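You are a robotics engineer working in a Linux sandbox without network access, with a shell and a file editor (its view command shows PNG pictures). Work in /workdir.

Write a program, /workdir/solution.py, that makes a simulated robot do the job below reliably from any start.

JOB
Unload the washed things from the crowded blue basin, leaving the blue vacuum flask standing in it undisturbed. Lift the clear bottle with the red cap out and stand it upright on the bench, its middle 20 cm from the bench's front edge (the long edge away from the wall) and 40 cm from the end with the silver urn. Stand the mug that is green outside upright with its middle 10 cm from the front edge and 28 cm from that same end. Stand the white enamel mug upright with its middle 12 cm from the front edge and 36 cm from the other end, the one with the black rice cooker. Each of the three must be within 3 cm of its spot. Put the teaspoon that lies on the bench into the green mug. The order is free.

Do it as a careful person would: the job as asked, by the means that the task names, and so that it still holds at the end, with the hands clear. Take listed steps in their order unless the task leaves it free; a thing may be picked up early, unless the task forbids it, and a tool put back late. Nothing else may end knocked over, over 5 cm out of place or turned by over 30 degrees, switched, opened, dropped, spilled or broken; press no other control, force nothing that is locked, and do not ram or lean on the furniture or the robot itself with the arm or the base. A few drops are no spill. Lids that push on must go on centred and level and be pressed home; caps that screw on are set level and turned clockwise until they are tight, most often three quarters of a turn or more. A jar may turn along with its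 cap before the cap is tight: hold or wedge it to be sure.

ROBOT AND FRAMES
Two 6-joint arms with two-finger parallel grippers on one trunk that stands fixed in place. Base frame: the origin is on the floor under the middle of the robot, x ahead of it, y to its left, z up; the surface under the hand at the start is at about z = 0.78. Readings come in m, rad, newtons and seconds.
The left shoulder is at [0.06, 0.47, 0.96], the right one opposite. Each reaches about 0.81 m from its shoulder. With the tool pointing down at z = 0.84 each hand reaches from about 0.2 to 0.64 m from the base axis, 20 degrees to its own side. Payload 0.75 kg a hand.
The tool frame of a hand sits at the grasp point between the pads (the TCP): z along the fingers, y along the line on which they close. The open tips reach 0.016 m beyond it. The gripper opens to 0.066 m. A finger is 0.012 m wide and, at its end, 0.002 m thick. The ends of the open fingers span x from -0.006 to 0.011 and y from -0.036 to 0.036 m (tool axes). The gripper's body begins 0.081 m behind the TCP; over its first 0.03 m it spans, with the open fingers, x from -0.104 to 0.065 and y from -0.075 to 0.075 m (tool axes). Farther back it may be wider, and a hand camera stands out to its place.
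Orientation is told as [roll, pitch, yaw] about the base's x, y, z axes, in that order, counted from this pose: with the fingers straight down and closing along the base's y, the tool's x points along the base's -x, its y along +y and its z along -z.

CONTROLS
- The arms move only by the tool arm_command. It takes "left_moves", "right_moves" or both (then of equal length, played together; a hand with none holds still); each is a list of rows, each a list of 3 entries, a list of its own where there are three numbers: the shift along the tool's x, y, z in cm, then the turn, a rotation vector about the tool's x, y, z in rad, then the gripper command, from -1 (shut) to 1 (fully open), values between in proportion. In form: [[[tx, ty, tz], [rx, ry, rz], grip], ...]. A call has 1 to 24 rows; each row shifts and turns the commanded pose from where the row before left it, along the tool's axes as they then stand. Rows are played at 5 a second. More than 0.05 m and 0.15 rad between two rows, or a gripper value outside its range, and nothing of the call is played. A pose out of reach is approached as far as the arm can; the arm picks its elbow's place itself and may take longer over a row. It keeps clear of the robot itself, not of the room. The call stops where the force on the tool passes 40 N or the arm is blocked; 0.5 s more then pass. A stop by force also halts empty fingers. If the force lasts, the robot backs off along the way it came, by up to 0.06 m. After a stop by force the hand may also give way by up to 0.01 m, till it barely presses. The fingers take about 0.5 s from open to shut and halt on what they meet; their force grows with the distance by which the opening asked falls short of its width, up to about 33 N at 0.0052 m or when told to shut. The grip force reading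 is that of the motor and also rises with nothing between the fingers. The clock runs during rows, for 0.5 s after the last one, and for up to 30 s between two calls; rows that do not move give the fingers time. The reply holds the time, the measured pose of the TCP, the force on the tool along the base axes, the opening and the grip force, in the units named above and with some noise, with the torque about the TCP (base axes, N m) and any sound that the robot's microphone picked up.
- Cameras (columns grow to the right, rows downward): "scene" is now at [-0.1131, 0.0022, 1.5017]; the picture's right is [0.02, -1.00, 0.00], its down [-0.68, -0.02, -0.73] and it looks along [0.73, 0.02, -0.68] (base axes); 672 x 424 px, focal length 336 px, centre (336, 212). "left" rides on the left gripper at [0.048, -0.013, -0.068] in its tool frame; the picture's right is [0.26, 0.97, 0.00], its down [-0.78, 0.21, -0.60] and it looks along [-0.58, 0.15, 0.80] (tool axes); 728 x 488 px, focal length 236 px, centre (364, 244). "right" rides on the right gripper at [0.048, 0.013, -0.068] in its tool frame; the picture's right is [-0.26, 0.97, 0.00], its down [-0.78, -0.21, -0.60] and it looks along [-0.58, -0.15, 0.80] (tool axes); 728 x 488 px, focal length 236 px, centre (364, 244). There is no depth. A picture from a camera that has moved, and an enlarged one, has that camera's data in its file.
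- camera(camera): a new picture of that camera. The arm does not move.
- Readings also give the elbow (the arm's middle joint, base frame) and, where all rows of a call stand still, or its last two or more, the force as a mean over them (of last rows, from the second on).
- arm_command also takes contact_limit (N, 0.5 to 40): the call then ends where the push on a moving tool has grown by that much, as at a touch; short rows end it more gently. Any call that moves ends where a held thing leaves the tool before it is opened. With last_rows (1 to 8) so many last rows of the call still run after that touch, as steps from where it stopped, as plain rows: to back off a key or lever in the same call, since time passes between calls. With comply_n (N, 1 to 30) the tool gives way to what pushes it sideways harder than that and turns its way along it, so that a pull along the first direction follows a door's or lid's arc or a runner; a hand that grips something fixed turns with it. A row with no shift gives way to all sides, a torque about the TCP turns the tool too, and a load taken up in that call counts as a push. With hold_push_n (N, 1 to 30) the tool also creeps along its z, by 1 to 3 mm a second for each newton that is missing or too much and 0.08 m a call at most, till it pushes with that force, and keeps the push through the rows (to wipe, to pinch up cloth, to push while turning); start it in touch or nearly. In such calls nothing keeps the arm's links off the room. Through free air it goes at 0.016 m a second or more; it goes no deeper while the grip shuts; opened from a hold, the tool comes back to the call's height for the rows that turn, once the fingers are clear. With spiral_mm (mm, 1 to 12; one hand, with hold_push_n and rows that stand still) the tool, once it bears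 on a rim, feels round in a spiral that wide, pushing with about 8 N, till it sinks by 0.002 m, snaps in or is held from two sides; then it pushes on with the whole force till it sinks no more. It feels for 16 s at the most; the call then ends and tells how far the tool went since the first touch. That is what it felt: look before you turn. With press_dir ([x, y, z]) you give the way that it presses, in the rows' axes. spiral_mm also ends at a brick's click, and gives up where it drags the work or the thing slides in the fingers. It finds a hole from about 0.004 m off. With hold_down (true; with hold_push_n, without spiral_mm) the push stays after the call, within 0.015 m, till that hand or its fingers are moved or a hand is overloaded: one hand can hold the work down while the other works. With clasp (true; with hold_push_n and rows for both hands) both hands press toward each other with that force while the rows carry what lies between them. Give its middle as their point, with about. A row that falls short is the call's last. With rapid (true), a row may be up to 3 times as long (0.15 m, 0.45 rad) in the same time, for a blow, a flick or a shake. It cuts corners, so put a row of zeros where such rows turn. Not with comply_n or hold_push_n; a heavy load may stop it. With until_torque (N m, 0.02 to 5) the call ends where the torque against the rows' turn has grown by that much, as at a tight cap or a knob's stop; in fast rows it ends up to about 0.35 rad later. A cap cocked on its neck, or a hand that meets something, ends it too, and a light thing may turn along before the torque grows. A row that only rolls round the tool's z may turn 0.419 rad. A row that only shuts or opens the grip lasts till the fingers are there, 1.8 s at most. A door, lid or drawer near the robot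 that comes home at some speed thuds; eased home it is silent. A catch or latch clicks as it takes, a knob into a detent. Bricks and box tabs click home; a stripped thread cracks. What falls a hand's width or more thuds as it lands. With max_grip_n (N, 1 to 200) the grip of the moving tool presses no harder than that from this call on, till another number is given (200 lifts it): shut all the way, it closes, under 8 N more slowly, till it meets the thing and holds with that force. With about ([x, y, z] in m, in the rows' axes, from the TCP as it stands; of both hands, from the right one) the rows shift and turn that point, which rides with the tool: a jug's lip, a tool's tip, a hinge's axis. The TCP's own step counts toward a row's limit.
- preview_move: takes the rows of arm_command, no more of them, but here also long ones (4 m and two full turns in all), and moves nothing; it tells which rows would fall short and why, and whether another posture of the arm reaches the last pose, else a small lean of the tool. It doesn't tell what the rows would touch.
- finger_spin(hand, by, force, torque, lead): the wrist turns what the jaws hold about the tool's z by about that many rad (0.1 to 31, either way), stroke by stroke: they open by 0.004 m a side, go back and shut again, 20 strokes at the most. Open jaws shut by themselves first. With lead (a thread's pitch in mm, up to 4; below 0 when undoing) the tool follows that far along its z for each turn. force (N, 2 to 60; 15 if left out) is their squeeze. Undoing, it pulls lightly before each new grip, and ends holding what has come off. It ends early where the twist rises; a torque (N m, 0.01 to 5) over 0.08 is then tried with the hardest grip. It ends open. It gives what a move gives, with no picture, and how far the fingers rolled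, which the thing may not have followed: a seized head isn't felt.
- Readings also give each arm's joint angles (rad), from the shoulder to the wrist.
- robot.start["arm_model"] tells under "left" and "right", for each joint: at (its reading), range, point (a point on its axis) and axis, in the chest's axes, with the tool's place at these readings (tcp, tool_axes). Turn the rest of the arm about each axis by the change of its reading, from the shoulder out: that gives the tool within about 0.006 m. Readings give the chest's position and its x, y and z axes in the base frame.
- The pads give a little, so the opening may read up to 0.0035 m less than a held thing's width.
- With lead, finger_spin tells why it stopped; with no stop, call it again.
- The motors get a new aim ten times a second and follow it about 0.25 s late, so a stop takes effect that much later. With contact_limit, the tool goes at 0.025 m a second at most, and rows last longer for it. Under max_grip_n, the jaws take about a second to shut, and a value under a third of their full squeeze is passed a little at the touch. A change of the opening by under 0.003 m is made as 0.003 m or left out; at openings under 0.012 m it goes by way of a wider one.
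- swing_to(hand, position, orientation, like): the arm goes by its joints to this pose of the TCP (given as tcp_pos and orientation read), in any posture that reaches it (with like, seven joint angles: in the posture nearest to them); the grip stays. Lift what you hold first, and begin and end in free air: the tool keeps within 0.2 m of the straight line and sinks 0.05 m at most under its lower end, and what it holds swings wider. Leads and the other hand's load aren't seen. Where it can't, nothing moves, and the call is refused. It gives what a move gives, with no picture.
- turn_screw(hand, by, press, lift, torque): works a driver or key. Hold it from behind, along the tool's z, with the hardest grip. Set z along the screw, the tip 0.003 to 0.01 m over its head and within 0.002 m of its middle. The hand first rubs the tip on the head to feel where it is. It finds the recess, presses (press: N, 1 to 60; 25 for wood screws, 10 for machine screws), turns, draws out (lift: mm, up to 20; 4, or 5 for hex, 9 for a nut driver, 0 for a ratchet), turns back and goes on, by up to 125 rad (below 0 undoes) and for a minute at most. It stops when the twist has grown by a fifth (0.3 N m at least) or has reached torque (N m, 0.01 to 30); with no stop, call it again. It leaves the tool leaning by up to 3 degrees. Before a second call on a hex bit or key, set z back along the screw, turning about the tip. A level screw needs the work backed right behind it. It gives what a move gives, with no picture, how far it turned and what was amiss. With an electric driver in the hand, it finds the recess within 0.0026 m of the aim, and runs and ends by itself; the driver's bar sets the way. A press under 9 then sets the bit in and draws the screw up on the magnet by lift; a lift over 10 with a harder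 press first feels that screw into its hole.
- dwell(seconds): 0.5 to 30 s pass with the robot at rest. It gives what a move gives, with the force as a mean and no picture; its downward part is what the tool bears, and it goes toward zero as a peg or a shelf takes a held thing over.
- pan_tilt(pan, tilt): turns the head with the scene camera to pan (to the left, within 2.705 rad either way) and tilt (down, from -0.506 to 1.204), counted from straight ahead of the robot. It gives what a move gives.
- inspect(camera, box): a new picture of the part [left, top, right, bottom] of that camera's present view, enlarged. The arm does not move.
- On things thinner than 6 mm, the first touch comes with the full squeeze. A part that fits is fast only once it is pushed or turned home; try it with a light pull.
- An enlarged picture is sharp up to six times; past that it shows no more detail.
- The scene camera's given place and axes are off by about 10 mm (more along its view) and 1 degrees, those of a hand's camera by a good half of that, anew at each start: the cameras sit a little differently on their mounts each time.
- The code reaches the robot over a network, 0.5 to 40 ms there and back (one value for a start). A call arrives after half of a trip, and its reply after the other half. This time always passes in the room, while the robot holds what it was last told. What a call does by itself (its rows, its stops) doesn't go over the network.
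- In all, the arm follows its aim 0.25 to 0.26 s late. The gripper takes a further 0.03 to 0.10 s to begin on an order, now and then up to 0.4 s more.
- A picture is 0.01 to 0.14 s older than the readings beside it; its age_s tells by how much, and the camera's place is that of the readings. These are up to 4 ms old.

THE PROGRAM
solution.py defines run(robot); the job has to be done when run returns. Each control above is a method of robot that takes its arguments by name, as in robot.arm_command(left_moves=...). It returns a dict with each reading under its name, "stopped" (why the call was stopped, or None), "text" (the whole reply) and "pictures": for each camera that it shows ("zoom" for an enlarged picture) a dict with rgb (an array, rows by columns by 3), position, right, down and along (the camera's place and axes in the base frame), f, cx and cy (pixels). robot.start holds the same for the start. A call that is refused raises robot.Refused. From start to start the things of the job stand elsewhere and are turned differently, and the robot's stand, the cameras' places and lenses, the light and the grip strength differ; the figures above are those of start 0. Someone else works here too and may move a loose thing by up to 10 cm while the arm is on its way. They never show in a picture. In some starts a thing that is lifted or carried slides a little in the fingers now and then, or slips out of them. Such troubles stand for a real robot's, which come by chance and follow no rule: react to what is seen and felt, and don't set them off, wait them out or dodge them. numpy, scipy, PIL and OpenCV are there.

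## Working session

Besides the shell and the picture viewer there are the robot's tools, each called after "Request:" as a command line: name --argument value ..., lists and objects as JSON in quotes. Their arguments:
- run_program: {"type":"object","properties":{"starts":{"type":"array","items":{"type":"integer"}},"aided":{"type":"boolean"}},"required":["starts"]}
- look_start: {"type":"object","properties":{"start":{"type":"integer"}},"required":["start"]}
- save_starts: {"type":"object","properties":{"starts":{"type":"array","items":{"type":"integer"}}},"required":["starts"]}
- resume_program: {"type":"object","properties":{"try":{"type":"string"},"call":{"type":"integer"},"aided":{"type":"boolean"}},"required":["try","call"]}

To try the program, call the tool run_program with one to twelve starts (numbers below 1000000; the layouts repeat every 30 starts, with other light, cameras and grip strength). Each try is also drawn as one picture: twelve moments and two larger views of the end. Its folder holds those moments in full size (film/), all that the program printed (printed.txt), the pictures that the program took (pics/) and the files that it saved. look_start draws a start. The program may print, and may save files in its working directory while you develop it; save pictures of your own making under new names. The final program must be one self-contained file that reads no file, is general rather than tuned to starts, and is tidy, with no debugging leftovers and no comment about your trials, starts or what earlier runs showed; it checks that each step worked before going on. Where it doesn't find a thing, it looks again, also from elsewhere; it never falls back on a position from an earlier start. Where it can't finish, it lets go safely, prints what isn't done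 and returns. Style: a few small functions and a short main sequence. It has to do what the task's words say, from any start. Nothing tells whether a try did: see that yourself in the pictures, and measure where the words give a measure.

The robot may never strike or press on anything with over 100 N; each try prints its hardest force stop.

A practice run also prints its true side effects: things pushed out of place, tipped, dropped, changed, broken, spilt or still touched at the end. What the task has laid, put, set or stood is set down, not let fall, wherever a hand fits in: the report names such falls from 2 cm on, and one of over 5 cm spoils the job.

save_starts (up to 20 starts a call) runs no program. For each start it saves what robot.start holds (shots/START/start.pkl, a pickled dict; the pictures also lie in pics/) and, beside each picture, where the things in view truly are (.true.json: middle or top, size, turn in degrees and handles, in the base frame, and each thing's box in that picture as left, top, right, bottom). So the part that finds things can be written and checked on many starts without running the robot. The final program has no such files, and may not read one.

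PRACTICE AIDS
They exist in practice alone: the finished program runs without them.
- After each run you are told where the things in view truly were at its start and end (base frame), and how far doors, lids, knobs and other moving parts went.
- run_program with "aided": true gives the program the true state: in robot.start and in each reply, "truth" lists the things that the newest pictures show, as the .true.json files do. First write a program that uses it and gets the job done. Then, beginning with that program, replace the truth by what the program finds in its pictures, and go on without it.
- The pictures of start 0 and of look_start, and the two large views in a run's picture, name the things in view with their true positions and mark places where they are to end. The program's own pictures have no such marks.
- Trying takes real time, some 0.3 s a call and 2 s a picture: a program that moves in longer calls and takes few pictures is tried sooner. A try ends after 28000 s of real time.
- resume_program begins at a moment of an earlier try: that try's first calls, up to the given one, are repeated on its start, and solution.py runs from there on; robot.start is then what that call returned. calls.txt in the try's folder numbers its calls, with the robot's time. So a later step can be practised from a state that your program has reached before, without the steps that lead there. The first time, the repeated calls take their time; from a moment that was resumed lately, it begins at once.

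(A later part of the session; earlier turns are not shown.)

```bash
cd /workdir && ls -la . src dev runs && cat build.sh
```

```text
.:
total 96
drwxr-xr-x  9 agent agent  4096 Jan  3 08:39 .
drwxr-xr-x 22 root  root   4096 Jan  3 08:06 ..
drwxr-xr-x  2 agent agent  4096 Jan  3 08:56 __pycache__
-rwxr-xr-x  1 agent agent   178 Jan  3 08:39 build.sh
drwxr-xr-x  2 agent agent  4096 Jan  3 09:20 dev
drwxr-xr-x  2 agent agent  4096 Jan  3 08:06 pics
drwxr-xr-x 24 agent agent  4096 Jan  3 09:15 runs
drwxr-xr-x 42 agent agent  4096 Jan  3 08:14 shots
-rw-r--r--  1 agent agent 46048 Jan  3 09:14 solution.py
drwxr-xr-x  2 agent agent  4096 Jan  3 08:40 src
drwxr-xr-x  3 agent agent  4096 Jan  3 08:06 start0

dev:
total 128
drwxr-xr-x 2 agent agent 4096 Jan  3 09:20 .
drwxr-xr-x 9 agent agent 4096 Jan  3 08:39 ..
-rw-r--r-- 1 agent agent 3426 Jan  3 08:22 exp1.py
-rw-r--r-- 1 agent agent 1913 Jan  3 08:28 exp2.py
-rw-r--r-- 1 agent agent 1939 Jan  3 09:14 exp3.py
-rw-r--r-- 1 agent agent 1284 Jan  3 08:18 gripshape.py
-rw-r--r-- 1 agent agent 2906 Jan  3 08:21 kin0.py
-rw-r--r-- 1 agent agent 1020 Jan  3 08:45 lay.py
-rw-r--r-- 1 agent agent  888 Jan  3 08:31 load.py
-rw-r--r-- 1 agent agent  582 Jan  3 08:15 mont.py
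-rw-r--r-- 1 agent agent 3401 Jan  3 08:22 mot0.py
-rw-r--r-- 1 agent agent 1062 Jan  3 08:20 ortho.py
-rw-r--r-- 1 agent agent 1630 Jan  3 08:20 prof.py
-rw-r--r-- 1 agent agent  361 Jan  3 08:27 showlog.py
-rw-r--r-- 1 agent agent  941 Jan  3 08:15 summ.py
-rw-r--r-- 1 agent agent  623 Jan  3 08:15 summ2.py
-rw-r--r-- 1 agent agent  455 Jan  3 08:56 sv.py
-rw-r--r-- 1 agent agent 1393 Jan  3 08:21 t_cal.py
-rw-r--r-- 1 agent agent 2113 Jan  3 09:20 t_cal2.py
-rw-r--r-- 1 agent agent  830 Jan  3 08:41 t_en.py
-rw-r--r-- 1 agent agent 1213 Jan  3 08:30 t_fric.py
-rw-r--r-- 1 agent agent 1002 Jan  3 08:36 t_off.py
-rw-r--r-- 1 agent agent  840 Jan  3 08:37 t_off2.py
-rw-r--r-- 1 agent agent 1172 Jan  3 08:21 t_plan.py
-rw-r--r-- 1 agent agent 1680 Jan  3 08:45 t_plan2.py
-rw-r--r-- 1 agent agent  372 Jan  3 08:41 t_sp.py
-rw-r--r-- 1 agent agent 1532 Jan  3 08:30 t_tip.py
-rw-r--r-- 1 agent agent 1426 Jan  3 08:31 t_vis.py
-rw-r--r-- 1 agent agent  343 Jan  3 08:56 views.py
-rw-r--r-- 1 agent agent 3646 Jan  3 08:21 vis0.py
-rw-r--r-- 1 agent agent 4525 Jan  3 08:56 wrap.py

runs:
total 96
drwxr-xr-x 24 agent agent 4096 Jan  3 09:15 .
drwxr-xr-x  9 agent agent 4096 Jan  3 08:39 ..
drwxr-xr-x  4 agent agent 4096 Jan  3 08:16 003_start0
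drwxr-xr-x  4 agent agent 4096 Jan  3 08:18 004_start0
drwxr-xr-x  4 agent agent 4096 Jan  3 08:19 005_start0
drwxr-xr-x  4 agent agent 4096 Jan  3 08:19 005_start1
drwxr-xr-x  4 agent agent 4096 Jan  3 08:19 005_start11
drwxr-xr-x  4 agent agent 4096 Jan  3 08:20 005_start2
drwxr-xr-x  4 agent agent 4096 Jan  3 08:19 005_start7
drwxr-xr-x  4 agent agent 4096 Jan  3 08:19 005_start9
drwxr-xr-x  4 agent agent 4096 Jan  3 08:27 006_start0
drwxr-xr-x  4 agent agent 4096 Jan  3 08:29 007_start13
drwxr-xr-x  4 agent agent 4096 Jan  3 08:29 007_start20
drwxr-xr-x  4 agent agent 4096 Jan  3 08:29 007_start3
drwxr-xr-x  4 agent agent 4096 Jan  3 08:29 007_start7
drwxr-xr-x  4 agent agent 4096 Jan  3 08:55 008_start0
drwxr-xr-x  4 agent agent 4096 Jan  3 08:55 008_start14
drwxr-xr-x  4 agent agent 4096 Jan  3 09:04 009_start0
drwxr-xr-x  4 agent agent 4096 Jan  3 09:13 009_start3
drwxr-xr-x  4 agent agent 4096 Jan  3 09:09 009_start5
drwxr-xr-x  4 agent agent 4096 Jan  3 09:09 009_start7
drwxr-xr-x  4 agent agent 4096 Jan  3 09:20 010_start3
drwxr-xr-x  4 agent agent 4096 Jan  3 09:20 010_start5
drwxr-xr-x  4 agent agent 4096 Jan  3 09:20 010_start7

src:
total 60
drwxr-xr-x 2 agent agent  4096 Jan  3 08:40 .
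drwxr-xr-x 9 agent agent  4096 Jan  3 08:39 ..
-rw-r--r-- 1 agent agent  2978 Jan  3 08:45 1_geom.py
-rw-r--r-- 1 agent agent  8004 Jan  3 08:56 2_vision.py
-rw-r--r-- 1 agent agent  9891 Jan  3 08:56 3_things.py
-rw-r--r-- 1 agent agent 14080 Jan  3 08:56 4_plan.py
-rw-r--r-- 1 agent agent  9156 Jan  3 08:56 6_main.py
#!/bin/sh
cd /workdir
if [ "$1" = final ]; then cat src/*.py > solution.py; else cat src/*.py dev/wrap.py > solution.py; fi
python -m py_compile solution.py && wc -l solution.py
```

```bash
cd /workdir && cat src/1_geom.py src/2_vision.py
```

```text
"""Unload the bottle and the two mugs from the basin and put the teaspoon into the green mug.

Poses are 4 x 4 matrices, in metres; most functions also take stacks of them. They are given in the
bench's frame: the origin is the middle of its front edge, x points to the wall and y to the urn's end.
"""
from collections import namedtuple
from contextlib import suppress
from itertools import product

import cv2
import numpy as np
from numpy.linalg import inv
from scipy.interpolate import BSpline, make_interp_spline
from scipy.ndimage import gaussian_filter, gaussian_filter1d
from scipy.optimize import least_squares
from scipy.signal import find_peaks
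from scipy.spatial.transform import Rotation

BENCH_Z, BENCH_LENGTH, BENCH_DEPTH = 0.78, 1.30, 0.62
BASIN_CORE = np.array([0.072, 0.092])  # half sides of the rectangle that the walls run round
BASIN_HEIGHT, BASIN_FLOOR = 0.15, 0.004
SIDE = {"left": 1, "right": -1}
PADS = np.array([0.0025, 0, 0.008])  # middle of the finger pads in the tool frame
UP = np.array([0, 0, 1.0])


class Trouble(Exception):
    """A step did not work out."""


# ---------------------------------------------------------------- geometry

def length(vectors):
    return np.linalg.norm(vectors, axis=-1)


def unit(vector):
    return vector / length(vector)


def grid(*ranges):
    return np.array(list(product(*ranges)), float)


def shift(vector):
    pose = np.tile(np.eye(4), np.shape(vector)[:-1] + (1, 1))
    pose[..., :3, 3] = vector
    return pose


def turn(axis, angle=1.0):
    """Rotation about the axis "x", "y" or "z", or by a rotation vector."""
    vector = np.multiply.outer(angle, np.eye(3)["xyz".index(axis)] if isinstance(axis, str) else axis)
    pose = shift(0 * vector)
    pose[..., :3, :3] = Rotation.from_rotvec(vector.reshape(-1, 3)).as_matrix().reshape(vector.shape + (3,))
    return pose


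def steps(start, goal):
    """Shift and rotation vector that lead from one pose to another."""
    twist = goal[..., :3, :3] @ np.swapaxes(start[..., :3, :3], -1, -2)
    twist = Rotation.from_matrix(twist.reshape(-1, 3, 3)).as_rotvec().reshape(twist.shape[:-1])
    return np.concatenate([(goal - start)[..., :3, 3], twist], -1)


def stepped(start, step):
    return shift(start[:3, 3] + step[..., :3]) @ turn(step[..., 3:]) @ shift(-start[:3, 3]) @ start


def carry(pose, points):
    """Points given in the frame of a pose, as seen from outside it."""
    return points @ np.swapaxes(pose[..., :3, :3], -1, -2) + pose[..., None, :3, 3]


def fan(angles):
    return np.stack([np.cos(angles), np.sin(angles)], -1)


def ring(radius, z, count=24):
    return np.column_stack([radius * fan(np.arange(count) * 2 * np.pi / count), np.full(count, z)])


def pointing(yaw=0.0, tilt=0.0, lean=0.0, roll=0.0):
    """Tool pose with the pads at the origin, fingers down; tilt swings them forward, lean to the left."""
    return turn("z", yaw) @ turn("x", lean) @ turn("y", np.pi - tilt) @ turn("z", roll) @ shift(-PADS)


# ---------------------------------------------------------------- seeing

class View:
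    """A picture, balanced to the room's own beige; frame carries its camera's stated pose to the true one."""

    def __init__(self, picture, beige=1.0, frame=np.eye(4)):
        self.rgb = (picture["rgb"] / beige + 6).astype(np.float32)
        self.origin = frame[:3, :3] @ picture["position"] + frame[:3, 3]
        self.axes = frame[:3, :3] @ np.column_stack([picture[k] for k in ("right", "down", "along")])
        self.focal = picture["f"]
        self.centre = np.array([picture["cx"], picture["cy"]]) - 0.5
        r, g, b = cv2.split(cv2.GaussianBlur(self.rgb, (0, 0), 0.7))
        self.grey = (r + g + b) / np.percentile(r + g + b, 90)
        self.red = r > 1.9 * np.maximum(g, b)
        self.green = g > 1.3 * np.maximum(r, b)
        self.blue = (b > 1.7 * r) & (b > 1.3 * g)
        self.dark = (self.grey < 0.52) & ~self.blue & ~self.green & ~self.red
        self.white = (self.grey > 0.52) & (b > 1.08 * r) & (b < 1.6 * r) & ~self.green

    def project(self, points):
        local = (points - self.origin) @ self.axes
        return self.centre + self.focal * local[..., :2] / np.maximum(local[..., 2:], 1e-3)

    def covers(self, points):
        pixels = self.project(points)
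        return ((pixels > 0) & (pixels < self.grey.shape[::-1])).all(-1)

    def on_level(self, pixels, z):
        """Where the rays through these pixels reach the height z."""
        rays = (pixels - self.centre) / self.focal @ self.axes[:, :2].T + self.axes[:, 2]
        return self.origin + rays * (z - self.origin[2]) / rays[..., 2:]

    def sample(self, image, points):
        """Values of an image of this view at points of the room."""
        pixels = self.project(points).astype(np.float32).reshape(len(points), -1, 2)
        values = cv2.remap(np.float32(image), pixels, None, cv2.INTER_LINEAR, borderMode=cv2.BORDER_REPLICATE)
        return values.reshape(points.shape[:-1] + image.shape[2:])


def beige_of(picture):
    """Colour of the wall or the bench, which fill the brighter part of the picture."""
    pixels = picture["rgb"].reshape(-1, 3).astype(float)
    colour = np.median(pixels[pixels.sum(1) > np.percentile(pixels.sum(1), 70)], axis=0)
    return colour / colour.mean()


def blobs(mask, least=30):
    """Pixels of each patch of a mask, the largest first."""
    mask = cv2.morphologyEx(np.uint8(mask), cv2.MORPH_OPEN, cv2.getStructuringElement(cv2.MORPH_CROSS, (3, 3)))
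    _, labels, stats, _ = cv2.connectedComponentsWithStats(mask)
    order = 1 + np.argsort(-stats[1:, cv2.CC_STAT_AREA])
    return [np.argwhere(labels == k)[:, ::-1] for k in order if stats[k, cv2.CC_STAT_AREA] >= least]


def patch(middle, half, step):
    """A level square of points."""
    ticks = np.arange(-round(half / step), round(half / step) + 1) * step
    x, y = np.meshgrid(ticks, ticks, indexing="ij")
    return middle + np.stack([x, y, 0 * x], -1)


def fit_outline(view, model, guess, parts):
    """Fit model(parameters), a list of point sets, to the extents of blobs; parts are (pixels, directions)."""
    extents = [(pixels @ ways.T).max(0) + 0.3 for pixels, ways in parts]

    def misfit(parameters):
        return np.concatenate([(view.project(points) @ ways.T).max(0) - extent
                               for points, (_, ways), extent in zip(model(parameters), parts, extents)])

    fit = least_squares(misfit, guess, x_scale=0.01, loss="soft_l1", max_nfev=60)
    return fit.x, np.abs(fit.fun).mean()


def bench_edge(view, axis, outside, inside, along):
    """Pixels of a straight edge of the bench top, searched from outside to inside along x or y."""
    across = np.linspace(outside, inside, int(abs(inside - outside) / 0.001))
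    slopes = np.linspace(-0.1, 0.1, 81)
    points = np.full((len(slopes), len(across), len(along), 3), BENCH_Z)
    points[..., axis] = across[:, None] + slopes[:, None, None] * (along - along.mean())
    points[..., 1 - axis] = along
    rise = gaussian_filter1d(view.sample(view.grey, points), 1.5, axis=1, order=1)
    score = np.tanh(rise / 0.012).mean(2)
    place = find_peaks(score.max(0), height=0.8 * score.max())[0][-1]
    slope = score[:, place].argmax()
    near = slice(max(place - 4, 0), place + 5)
    weight = np.maximum(rise[slope, near], 0)[..., None] ** 2 + 1e-12
    found = (points[slope, near] * weight).sum(0) / weight.sum(0)
    return view.project(found[rise[slope, place] > 0.004])


def fit_bench(picture):
    """The bench's pose in the base frame, and the frame for this camera's views that squares up the top."""
    view, half = View(picture), BENCH_LENGTH / 2
    front = bench_edge(view, 0, 0.15, 0.5, np.linspace(-0.5, 0.5, 60))
    x = view.on_level(front, BENCH_Z)[:, 0].mean()
    left = bench_edge(view, 1, 0.85, 0.4, x + np.linspace(0.02, 0.45, 50))
    y = view.on_level(left, BENCH_Z)[:, 1].mean() - half
    right = bench_edge(view, 1, y - half - 0.08, y - half + 0.07, x + np.linspace(0.02, 0.47, 70))
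    back = bench_edge(view, 0, x + BENCH_DEPTH + 0.08, x + BENCH_DEPTH - 0.07, y + np.linspace(-0.33, 0.33, 50))
    edges = [(front, 0, 0), (back, 0, BENCH_DEPTH), (left, 1, half), (right, 1, -half)]

    def bench(p):
        return shift([p[4], p[5], BENCH_Z]) @ turn("z", p[6])

    def misfit(p):
        view.origin, view.axes = picture["position"] + p[0] * UP, turn(p[1:4])[:3, :3] @ axes
        gaps = [carry(inv(bench(p)), view.on_level(pixels, BENCH_Z))[:, axis] - place
                for pixels, axis, place in edges]
        return np.concatenate([np.concatenate(gaps) / 0.002, p[:1] / 0.012, p[1:4] / 0.02, p[6:] / 0.005])

    axes = view.axes
    fit = least_squares(misfit, [0, 0, 0, 0, x, y, 0], loss="soft_l1", x_scale=0.01)
    if np.abs(misfit(fit.x)).mean() > 0.6:
        raise Trouble("the bench's edges are not clear in the picture")
    frame = inv(bench(fit.x)) @ shift(view.origin) @ turn(fit.x[1:4]) @ shift(-np.array(picture["position"]))
    return shift([-0.65 * fit.x[0], 0, 0]) @ bench(fit.x), frame  # the camera is off mostly along its view


def fit_fingertips(view, tool):
    """How far a hand camera sits from its stated place, in tool axes, from the open fingertips."""
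    fingers = np.concatenate(blobs(view.dark, 5000))
    tips, parts = [], []
    for side in (1, -1):
        tips.append(grid((-0.002, 0.007), (side * 0.033, side * 0.0345), (0.016,)))
        tip, root = view.project(carry(tool, np.array([tips[-1].mean(0), [0, side * 0.045, -0.02]])))
        ways = fan(np.arctan2(*(tip - root)[::-1]) + np.linspace(-0.8, 0.8, 9))
        parts.append((fingers[length(fingers - tip) < 65], ways))
    offset, error = fit_outline(view, lambda p: [carry(tool, tip - p) for tip in tips], np.zeros(3), parts)
    if error > 1.2:
        raise Trouble("the fingertips are not clear in the picture")
    return offset


def find_basin(view):
    lip = ring(0.088, 0, 48) + np.column_stack([np.sign(ring(1, 0, 48)[:, :2]) * BASIN_CORE, np.zeros(48)])
    lip = np.concatenate([lip * 0.985 + BASIN_HEIGHT * UP, lip + (BASIN_HEIGHT - 0.009) * UP])
    ways = fan(np.linspace(-np.pi - 0.5, 0.5, 40))

    def basin(p):
        return shift([p[0], p[1], 0]) @ turn("z", p[2])

    for pixels in blobs(view.blue, 2000):
        x, y, _ = view.on_level(pixels.mean(0), BASIN_HEIGHT)
        place, error = fit_outline(view, lambda p: [carry(basin(p), lip)], [x, y, 0], [(pixels, ways)])
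        if error / view.focal < 0.004:
            return basin(place)
    raise Trouble("the basin is not in sight")


def find_flask(view, basin):
    """The flask's foot, from the black cup on top of it."""
    feet = patch(basin[:3, 3] + BASIN_FLOOR * UP, 0.11, 0.002).reshape(-1, 3)
    cup = np.concatenate([ring(0.034, 0.203), ring(0.028, 0.261), ring(0.015, 0.23)])
    score = view.sample(view.dark, feet[:, None] + cup).mean(1)
    if score.max() < 0.7:
        raise Trouble("the flask is not in sight")
    return feet[score > score.max() - 0.03].mean(0)
```

```bash
cd /workdir && cat src/3_things.py
```

```text
# ---------------------------------------------------------------- the things of the job
#
# A thing's frame lies on what it stands on, with x toward a mug's handle or the spoon's bowl.
# find(view, near, half) looks within half of the point near and gives (score, pose); 1 is a sure find.
# columns are upright cylinders (x, radius, top) that cover it, shape is points on its outside.
# standoffs are the stops on the way to a grip, lift is the first on the way back: each tells how far
# above the grip it lies, and how far back along the fingers.

Grips = namedtuple("Grips", "before after cost")  # tool poses in the thing's frame, open and shut


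class Bottle:
    name = "bottle"
    columns = [(0, 0.031, 0.165), (0, 0.017, 0.21)]
    shape = np.concatenate([ring(0.031, z, 10) for z in (0, 0.05, 0.1, 0.15)])
    cap = np.concatenate([ring(0.0152, 0.1925), ring(0.0152, 0.21)])
    middles = np.zeros((1, 3))
    opening, held_width = 0.066, (0.02, 0.036)
    standoffs, lift = ((0, 0.07), (0, 0.035), (0, 0)), (0.03, 0)

    def find(self, view, near, half, close=False):
        ways = fan(np.linspace(0, 2 * np.pi, 24, endpoint=False))
        best = 0, None

        def foot(p):
            return p if close else np.append(p[:2], near[2])

        for pixels in blobs(view.red, 80)[:6]:
            guess = view.on_level(pixels.mean(0), near[2] + 0.2) - 0.2 * UP
            place, error = fit_outline(view, lambda p: [foot(p) + self.cap], near if close else guess, [(pixels, ways)])
            hull = cv2.convexHull(np.float32(view.project(foot(place) + self.cap)))
            score = min(len(pixels) / (cv2.contourArea(hull) + 1), 1) - 8 * error / len(pixels) ** 0.5
            if np.abs(foot(place) - near).max() < half and score > best[0]:
                best = score, shift(foot(place))
        return best

    def grips(self):
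        yaw, tilt = np.radians(grid(range(0, 360, 10), range(40, 71, 5))).T
        tool = shift(0.2 * UP) @ pointing(yaw, tilt) @ shift(0.005 * UP)
        return Grips(tool, tool, 0.02 * np.abs(tilt - np.radians(55)))


class Mug:
    opening, held_width = 0.036, (0.0008, 0.014)
    standoffs, lift = ((0.04, 0.045), (0.035, 0.005)), (0.025, 0)

    def __init__(self, name, colour, radius, height, handle, mouth):
        self.name, self.colour, self.radius, self.height, self.mouth = name, colour, radius, height, mouth
        self.columns = [(0, radius, height), (radius + handle / 2, handle / 2, height - 0.005)]
        bow = fan(np.linspace(-1.2, 1.4, 14)) * [handle - 0.005, 0.27 * height] + [radius, 0.6 * height]
        self.handle = np.insert(bow, 1, 0, axis=1)
        self.shape = np.concatenate([ring(radius, z, 12) for z in (0, height / 2, height)] + [self.handle[::3]])
        self.middles = grid((0, handle / 2), (0,), (0,))  # without and with the handle

    def find(self, view, near, half, close=False):
        light = np.log(view.rgb[..., 0])
        best = 0, None
        for rise in (-0.008, 0, 0.008) if close else (0,):
            for guess in self.bright_discs(view, light, near + (self.height + rise) * UP, half):
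                score, rim = self.fit_rim(view, light, guess, close)
                foot = rim - self.height * UP
                if score > best[0] and (close or self.looks_green(view, foot) == (self.colour == "green")):
                    best = score, shift(foot) @ turn("z", self.handle_yaw(view, foot))
        return best

    def bright_discs(self, view, light, middle, half, step=0.002):
        """The likeliest places for the mouth: its white inside is ringed by a darker edge."""
        points = patch(middle, half + self.mouth, step)
        slope = np.stack(np.gradient(gaussian_filter(view.sample(light, points), 1)), -1)
        slope /= length(slope)[..., None] + 0.06
        spokes = patch(0, self.mouth + 2 * step, step)
        kernel = -spokes * np.exp(-((length(spokes) - self.mouth) / step) ** 2)[..., None]
        score = sum(cv2.filter2D(slope[..., k], -1, kernel[..., k], borderType=cv2.BORDER_CONSTANT) for k in (0, 1))
        peaks = score == cv2.dilate(score, np.ones((15, 15)))
        return points[peaks][np.argsort(-score[peaks])[:4]]

    def fit_rim(self, view, light, guess, close):
        """The share of the mouth's edge that shows, and its centre; from close by also its height and slant."""
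        spokes, radii = ring(1, 0, 72), self.mouth + np.linspace(-0.007, 0.007, 57)
        freedom = np.array([1, 1, 0.02, 0.1, 0.1] if close else [1, 1, 1e-4, 1e-3, 1e-3])

        def rim(p):
            return shift(guess + p[:3]) @ turn([p[3], p[4], 0])

        def misfit(p):
            local = carry(inv(rim(p)), np.vstack([view.origin, edge]))
            eye, rays = local[0], local[1:] - local[0]
            return np.append((length(eye - rays * eye[2] / rays[:, 2:]) - self.mouth) / 0.0005, p / freedom)

        place = np.zeros(5)
        for width in (0.006, 0.003):
            points = carry(rim(place), spokes[:, None] * radii[:, None])
            fall = -gaussian_filter1d(view.sample(light, points), 2, axis=1, order=1)
            fall *= np.exp(-((radii - self.mouth) / width) ** 2)
            edge = points[np.arange(len(spokes)), fall.argmax(1)][fall.max(1) > 0.025]
            fit = least_squares(misfit, place, loss="cauchy", x_scale=np.minimum(freedom, 0.01), max_nfev=20)
            place = fit.x
        return np.sum(np.abs(fit.fun[:-5]) < 2.4) / len(spokes), guess + place[:3]

    def looks_green(self, view, foot):
        wall = foot + np.concatenate([ring(self.radius, self.height - depth) for depth in (0.006, 0.012, 0.02)])
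        facing = (wall - foot)[:, :2] @ (view.origin - foot)[:2] > 0
        return view.sample(view.green, wall[facing]).mean() > 0.08

    def handle_yaw(self, view, foot):
        """Where the handle's colour shows; the parts that the cup would hide count half."""
        yaws = np.radians(np.arange(0, 360, 4))
        points = foot + carry(turn("z", yaws), self.handle)
        cup = np.zeros(view.grey.shape, np.uint8)
        outline = view.project(foot + np.concatenate([ring(self.radius + 0.002, z) for z in (0, self.height)]))
        cv2.fillConvexPoly(cup, cv2.convexHull(np.int32(outline)), 1)
        score = view.sample(np.where(cup, 0.3, getattr(view, self.colour)), points).mean(1)
        return yaws[gaussian_filter1d(score, 1.5, mode="wrap").argmax()]

    def grips(self):
        """Pinches of the wall, away from the handle. Shut fingers bring the wall in line with them."""
        angles = grid(np.arange(30, 331, 7.5), range(-48, 49, 6), range(-14, 15, 7), (0, 180), (8, 14))
        (around, tilt, lean, roll), depth = np.radians(angles[:, :4]).T, angles[:, 4] / 1000
        wall = turn("z", around) @ shift([self.mouth, 0, self.height] - depth[:, None] * UP)
        cost = 0.03 * tilt ** 2 + 0.1 * lean ** 2 + 0.014 - depth
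        return Grips(wall @ pointing(np.pi / 2, tilt, lean, roll), wall @ pointing(np.pi / 2, tilt, 0, roll), cost)


class Spoon:
    name = "teaspoon"
    columns = [(x, 0.016, 0.014) for x in np.linspace(-0.056, 0.056, 5)]
    shape = grid(np.linspace(-0.07, 0.07, 8), (-0.008, 0.008), (0.007,))
    opening, held_width = 0.03, (0.0015, 0.014)
    standoffs, lift = ((0.01, 0.08), (0.005, 0.035)), (0.005, 0.03)

    def find(self, view, near, half, close=False):
        _, rough = self.match(view, near, half, 0.002, np.radians(np.arange(0, 360, 6)))
        yaws = np.arctan2(rough[1, 0], rough[0, 0]) + np.radians(np.arange(-6, 7, 1.5))
        return self.match(view, rough[:3, 3], 0.008, 0.001, yaws)

    def match(self, view, near, half, step, yaws):
        """Lay the spoon's outline over what differs from the wood around it."""
        points = patch(near + 0.007 * UP, half + 0.09, step)
        image = view.sample(view.rgb, points)
        wood = cv2.medianBlur(np.uint8(np.clip(image * 0.8, 1, 255)), int(0.03 / step) * 2 + 1) / 0.8
        odd = np.float32(np.clip((np.abs(np.log(image / wood)).max(2) - 0.08) / 0.2, 0, 1))
        odd = cv2.morphologyEx(odd, cv2.MORPH_CLOSE, np.ones((int(0.003 / step) * 2 + 1,) * 2))
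        hidden = np.uint8(view.sample(view.blue | view.white | view.green | (view.grey < 0.3), points) > 0.1)
        odd[cv2.morphologyEx(hidden, cv2.MORPH_OPEN, np.ones((int(0.011 / step) * 2 + 1,) * 2)) > 0] = 0.3
        odd[(points[..., 0] < 0) | ~view.covers(points)] = 0.3
        inside = np.abs(points - near)[..., :2].max(2) <= half + 1e-6
        best = -1, None
        for yaw in yaws:
            score = np.where(inside, cv2.filter2D(odd, -1, self.stencil(yaw, step)), -1)
            if score.max() > best[0]:
                best = score.max(), shift(points.reshape(-1, 3)[score.argmax()] - 0.007 * UP) @ turn("z", yaw)
        return best

    @staticmethod
    def stencil(yaw, step):
        x, y, _ = np.moveaxis(carry(turn("z", -yaw), patch(0, 0.084, step)), -1, 0)
        bowl = (np.hypot((x - 0.047) / 0.023, y / 0.0145) - 1) * 0.0145
        handle = np.maximum(np.abs(y) - np.interp(x, (-0.06, 0.02), (0.0045, 0.0025)), np.abs(x + 0.022) - 0.048)
        outline = np.minimum(bowl, handle)
        parts = [(bowl < 0, 0.55), (handle < 0, 0.55), ((outline > 0.002) & (outline < 0.009), -1.1)]
        return sum(weight * part / part.sum() for part, weight in parts)

    def grips(self):
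        """Pinches of the handle's edges."""
        choices = grid((-0.044, -0.015, 0.01), (0,), (0.009,), range(-42, 43, 7), range(-28, 29, 7), (0, 180))
        tilt, lean, roll = np.radians(choices[:, 3:]).T
        tool = shift(choices[:, :3]) @ pointing(0, tilt, lean, roll)
        return Grips(tool, tool, 0.01 * tilt ** 2 + 0.08 * lean ** 2)


BOTTLE, SPOON = Bottle(), Spoon()
GREEN_MUG = Mug("green mug", "green", radius=0.039, height=0.095, handle=0.038, mouth=0.0375)
ENAMEL_MUG = Mug("enamel mug", "white", radius=0.043, height=0.08, handle=0.032, mouth=0.04)
```

```bash
cd /workdir && cat src/4_plan.py
```

```text
# ---------------------------------------------------------------- the arms

UPPER_ARM, FOREARM, HAND = np.array([0.05955, 0, 0.3]), 0.3, 0.1997
JOINT_RANGE = np.array([[-2.5, -1.7, 0.55, -2.9, 0.3, -2.9], [2.5, 1.15, 2.75, 2.9, 2.1, 2.9]])
JOINT_PLAY = np.array([0.003, 0.012, 0.007, 0.005, 0.005, 0.002])  # how far friction keeps a joint from its aim


class Arm:
    """One arm with its gripper and camera."""

    def __init__(self, robot, hand):
        self.robot, self.hand, self.reply = robot, hand, robot.start
        self.bench = np.eye(4)  # the bench's pose in the base frame, as this arm finds it
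        self.command, self.slack = self.reading(), np.zeros(6)
        self.opening = 0.066
        self.beige, self.mount = 1.0, np.zeros(3)

    def reading(self):
        pose = shift(self.reply[self.hand + "_tcp_pos"])
        pose[:3, :3] = Rotation.from_euler("xyz", self.reply[self.hand + "_orientation"]).as_matrix()
        return pose @ turn("y", np.pi)

    def tool(self):
        return inv(self.bench) @ self.reading()

    def shoulder(self):
        return inv(self.bench) @ shift([0.06, 0.47 * SIDE[self.hand], 0.96])

    def links(self, joints):
        """Poses of the forearm and the tool."""
        q = np.moveaxis(joints, -1, 0)
        forearm = self.shoulder() @ turn("z", q[0]) @ turn("y", q[1]) @ shift(UPPER_ARM) @ turn("y", q[2])
        return forearm, forearm @ shift(FOREARM * UP) @ turn("z", q[3]) @ turn("y", q[4]) @ turn("z", q[5]) @ shift(HAND * UP)

    def joints(self, tool):
        """Joint angles for a tool pose; out of reach, the elbow bends backward."""
        x, y, z = np.moveaxis((inv(self.shoulder()) @ tool @ [0, 0, -HAND, 1])[..., :3], -1, 0)
        span, upper, bend = np.sqrt(x * x + y * y + z * z), length(UPPER_ARM), np.arctan2(UPPER_ARM[0], UPPER_ARM[2])
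        a, b = (np.arccos(np.clip((span ** 2 + u ** 2 - v ** 2) / (2 * span * u), -1, 1))
                for u, v in ((upper, FOREARM), (FOREARM, upper)))
        short = np.maximum(span - upper - FOREARM, 0)
        q = [np.arctan2(y, x), np.arccos(z / span) - bend - a + short, a + b + bend - 2 * short]
        forearm, _ = self.links(np.stack(q + [0 * x] * 3, -1))
        wrist = np.moveaxis(np.swapaxes(forearm[..., :3, :3], -1, -2) @ tool[..., :3, :3], (-2, -1), (0, 1))
        return np.stack(q + [np.arctan2(wrist[1, 2], wrist[0, 2]), np.arccos(np.clip(wrist[2, 2], -1, 1)),
                             np.arctan2(wrist[2, 1], -wrist[2, 0])], -1)

    def outline(self, opening):
        """Points on the fingers and on the rest of the hand, in the tool frame."""
        sections = (0.016, 0.005, 0.003), (0, 0.011, 0.011), (-0.015, 0.017, 0.02), (-0.03, 0.023, 0.027), (-0.05, 0.026, 0.028)
        fingers = [grid((0.002 - half, 0.002 + half), (-opening / 2 - thick, opening / 2 + thick), (z,))
                   for z, half, thick in sections]
        rail = grid((-0.034, 0, 0.034), np.linspace(-0.075, 0.075, 7), (-0.1, -0.079))
        rail[:, 0] = 0.002 + rail[:, 0] * (1 - 60 * rail[:, 1] ** 2)
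        housing = grid((-0.106, -0.08, -0.055), (-0.024, 0.024), (-0.135, -0.113, -0.092))
        camera = grid((0.045, 0.066), np.array([-0.025, -0.005]) * SIDE[self.hand], (-0.088, -0.068))
        wrist = grid((-0.025, 0.025), (-0.025, 0.025), (-0.22, -0.19, -0.16, -0.13))
        return np.concatenate(fingers), np.concatenate([rail, housing, camera, wrist])

    def anchor(self):
        """Make the commanded pose known: rows count from it."""
        keys = {"position": "_tcp_pos", "orientation": "_orientation", "like": "_joint angles"}
        self.command, self.slack = self.reading(), np.zeros(6)
        with suppress(self.robot.Refused):
            self.reply = self.robot.swing_to(hand=self.hand, **{k: list(self.reply[self.hand + v]) for k, v in keys.items()})

    def play(self, commands):
        for first in range(0, len(commands), 24):
            poses = np.array([self.command, *commands[first:first + 24]])
            rows = [[(100 * step[:3]).tolist(), step[3:].tolist(), min(self.opening / 0.033 - 1, 1)]
                    for step in steps(np.eye(4), inv(poses[:-1]) @ poses[1:])]
            self.reply = self.robot.arm_command(**{self.hand + "_moves": rows})
            self.command = poses[-1]
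            if reason := self.reply["stopped"]:
                self.anchor()
                raise Trouble(f"the {self.hand} arm {reason}")

    def follow(self, tools, pace=0.035):
        """Go along tool poses, at most pace a row. The commands lead the joints by their present lag."""
        path = self.joints(tools)
        path += np.outer(np.linspace(1, 0, len(path)) ** 4, self.joints(self.tool()) - path[0])
        aims = [self.joints(inv(self.bench) @ self.command)]
        for change in np.diff(path, axis=0):
            slack = np.clip(self.slack + 5 * change, -JOINT_PLAY, JOINT_PLAY)
            aims.append(aims[-1] + change + slack - self.slack)
            self.slack = slack
        _, poses = self.links(np.array(aims))
        moves = steps(poses[:-1], poses[1:])
        rows = np.max([length(moves[:, :3]) / pace, length(moves[:, 3:]) / 0.12, length(np.diff(aims, axis=0)) / 0.2], 0)
        clock = np.append(0, np.cumsum(rows + 1e-6))
        ticks = clock[-1] * np.sin(np.linspace(0, np.pi / 2, int(clock[-1] * np.pi / 2) + 2)[1:]) ** 2
        self.play(self.bench @ self.links(make_interp_spline(clock, aims, k=1)(ticks))[1])

    def go(self, goal, pace=0.015, within=0.003):
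        """Go straight to a tool pose and correct for what the soft joints fall short."""
        for _ in range(3):
            step = steps(self.tool(), goal)
            if length(step[:3]) < within and length(step[3:]) < 0.04:
                break
            self.follow(stepped(self.tool(), np.linspace(0, step, 30)), pace)

    def touch_down(self, travel, stride=0.002):
        """Sink in small steps till the tool stays behind or is pushed back; tells whether that came within travel."""
        lags, pushes = [], []
        for _ in range(round(travel / stride)):
            self.play([shift(-stride * UP) @ self.command])
            lags.append((self.reading() - self.command)[2, 3])
            pushes.append(self.reply[self.hand + "_wrist_force"][2])
            if (lags[-1] - min(lags[-5:])) / 0.004 + (pushes[-1] - min(pushes[-5:])) / 15 > 1:
                return True
        return False

    def grip(self, opening):
        if opening != self.opening:
            self.opening = opening
            self.play([self.command])

    def holds(self, thing):
        return thing.held_width[0] < self.reply[self.hand + "_opening"] < thing.held_width[1]

    def look(self):
        picture = self.robot.camera(camera=self.hand)["pictures"][self.hand]
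        return View(picture, self.beige, inv(self.bench) @ shift(self.reading()[:3, :3] @ self.mount))

    def calibrate(self):
        """Find the camera's colour cast and true place while the open fingers show against the wall."""
        picture = self.robot.camera(camera=self.hand)["pictures"][self.hand]
        self.beige = beige_of(picture)
        self.mount = fit_fingertips(View(picture, self.beige), self.reading())

    def rest(self):
        side = SIDE[self.hand]
        return inv(self.bench) @ shift([0.41, 0.45 * side, 1.27]) @ pointing(-0.26 * side, 1.31)


# ---------------------------------------------------------------- planning

# Upright cylinders (x, y, radius, top) to keep out of: the urn, its tap, the cooker, the bowl before it.
FITTINGS = [(0.451, 0.45, 0.15, 0.44), (0.30, 0.45, 0.03, 0.21), (0.423, -0.45, 0.16, 0.26), (0.13, -0.5, 0.105, 0.09)]

Move = namedtuple("Move", "cost arm thing before after place drop", defaults=[None] * 6)
NO_MOVE = Move(np.inf)


class Room:
    """What the hands must keep clear of."""

    def __init__(self, basin, flask, things):
        self.basin = basin
        behind = [(*point[:2], 0.07, 0.22) for point in carry(basin, grid((0.265,), (0.13, 0.04), (0,)))]
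        standing = [(*(pose @ [x, 0, 0, 1])[:2], radius, pose[2, 3] + top)
                    for thing, pose in things.items() for x, radius, top in thing.columns]
        self.columns = np.float32(FITTINGS + behind + standing + [(*flask[:2], 0.04, 0.27)])

    def gaps(self, points, floor):
        """Distance of each point from whatever is nearest; floor is the lowest it may go."""
        x, y, z = np.ascontiguousarray(np.moveaxis(points, -1, 0), np.float32)
        u, v = np.float32(np.moveaxis(np.abs((points - self.basin[:3, 3]) @ self.basin[:3, :2]) - BASIN_CORE, -1, 0))
        out, level = outside(u, v), np.clip(z, 0, BASIN_HEIGHT - 0.005)
        wall = outside(np.abs(out - 0.046 - level / 6) - 0.002, z - level)
        lip = outside(np.abs(out - 0.079) - 0.009, np.abs(z - BASIN_HEIGHT + 0.005) - 0.005)
        deck, shelf = outside(x + 0.04, z - 0.055), BENCH_LENGTH / 2 + 0.05 - y
        columns = [outside(np.sqrt((x - cx) ** 2 + (y - cy) ** 2) - radius, z - top) for cx, cy, radius, top in self.columns]
        return np.min([z - floor, wall, lip, deck, shelf] + columns, 0)

    def place_costs(self, thing, places):
        """Cost of how close a thing comes to others at each of these places and on its way down there."""
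        points = np.concatenate([thing.shape + z * UP for z in (0, 0.05, 0.1, 0.14)])
        return tightness(self.gaps(carry(places, points), -1).min(-1))

    def arm_gaps(self, arm, joints, opening, load=np.zeros((0, 3))):
        """Clearance of points all over the forearm, the hand and its load."""
        forearm, tool = arm.links(joints)
        fingers, hand = arm.outline(opening)
        return np.concatenate([self.gaps(carry(tool, np.concatenate([fingers, load])), -0.025),
                               self.gaps(carry(tool, hand), -0.005),
                               self.gaps(carry(forearm, np.linspace(0.1 * UP, FOREARM * UP, 8)), 0) - 0.03], -1)

    def reach_costs(self, arm, tools, opening):
        """Cost of going through each row of tool poses; infinite where the arm can't."""
        joints = arm.joints(tools)
        able = (strain(joints).max(1) == 0) & (np.ptp(joints, axis=1).max(1) < 1.2)
        gaps = np.zeros(len(tools))
        gaps[able] = self.arm_gaps(arm, joints[able], opening).min((1, 2))
        return tightness(gaps)


def tightness(gap):
    return np.where(gap > 0.003, 0.06 * np.exp(-gap / 0.012), np.inf)


def outside(a, b):
    """Distance from the corner where both a and b are below zero."""
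    return np.sqrt(np.maximum(a, 0) ** 2 + np.maximum(b, 0) ** 2) + np.minimum(np.maximum(a, b), 0)


def strain(joints):
    return np.abs(joints - np.clip(joints, *JOINT_RANGE)).sum(-1)


def backed(tool, up, back):
    return shift(up * UP) @ tool @ shift(-back * UP)


def stops(thing, tool):
    """The tool's poses on the way to a grip, with the grip as the last."""
    return np.stack([backed(tool, *standoff) for standoff in thing.standoffs] + [tool], -3)


def best_move(arms, room, thing, pose, places, costs, drop):
    """The arm, grip and place that leave most room; the thing comes straight down there by drop."""
    grips = thing.grips()
    best = NO_MOVE
    for arm in arms:
        picks = room.reach_costs(arm, stops(thing, pose @ grips.before), thing.opening) + grips.cost
        for k in np.argsort(picks)[:400]:
            if picks[k] + costs.min() + 0.003 >= best.cost:
                break
            tools = places @ grips.after[k]
            puts = room.reach_costs(arm, np.hstack([stops(thing, tools), backed(tools[:, None], drop, 0)]), thing.opening)
            travel = length(arm.joints(tools) - arm.joints(pose @ grips.before[k]))
            totals = picks[k] + puts + costs + 0.0012 * travel ** 2
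            if totals.min() < best.cost:
                best = Move(totals.min(), arm, thing, grips.before[k], grips.after[k], places[totals.argmin()], drop)
    return best


def route(arm, room, start, goal, opening, load=np.zeros((0, 3))):
    """Tool poses along a clear way, found by jiggling via points. A load stays level if it can."""
    ends = np.array([start, goal])
    level = len(load) > 0 and start[2, :3] @ goal[2, :3] > 0.95 and np.ptp(arm.joints(ends), axis=0).max() < 2.5
    lowest = carry(ends, np.vstack([PADS, load]))[..., 2].min(1)
    raised = shift(np.outer(np.maximum(BASIN_HEIGHT + 0.05 - lowest, 0), UP)) @ ends
    if level:
        ends, raised, spread = steps(start, ends), steps(start, raised), np.array([1, 1, 1, 0, 0, 3]) * 0.08
    else:
        ends, raised, spread = arm.joints(ends), np.clip(arm.joints(raised), *JOINT_RANGE), np.array([2, 2, 3, 3, 3, 3]) * 0.1

    def path(vias, count):
        weights = BSpline(np.clip(np.arange(-2, 8) / 5, 0, 1), np.eye(7), 2)(np.linspace(0, 1, count))
        states = weights[:, 1:6] @ vias + weights[:, ::6] @ ends
        return arm.joints(stepped(start, states)) if level else states

    def cost(joints):
        gaps = room.arm_gaps(arm, joints, opening, load)
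        crowding = 6 * np.exp(-gaps / 0.009).sum(-1) + 2000 * np.exp(-gaps.min(-1) / 0.003)
        strides = length(np.gradient(joints, axis=1) * [2, 2, 1.5, 0.7, 0.7, 0.5])
        return ((1 + crowding) * (strides + 0.02) + 3 * strides ** 2 + 300 * strain(joints)).sum(1)

    vias = np.array([(ends[0] + raised[0]) / 2, *np.linspace(*raised, 3), (ends[1] + raised[1]) / 2])
    random = np.random.default_rng(0)
    for scale in np.geomspace(1.2, 0.08, 70):
        bumps = np.exp(-((np.arange(5) - random.uniform(-0.5, 4.5, (20, 1))) / random.uniform(0.5, 2, (20, 1))) ** 2)
        trials = vias + scale * spread * random.normal(size=(20, 1, 6)) * random.random((20, 1, 1)) * bumps[..., None]
        trials[0] = vias
        vias = trials[cost(path(trials, 50)).argmin()]
    joints = path(vias, 200)
    gaps = room.arm_gaps(arm, joints, opening, load).min(1)
    if gaps.min() < min(0.004, gaps[0] - 0.002, gaps[-1] - 0.002) or strain(joints).max() > strain(joints[0]) + 0.08:
        raise Trouble(f"there is no clear way for the {arm.hand} arm")
    return arm.links(joints)[1]
```

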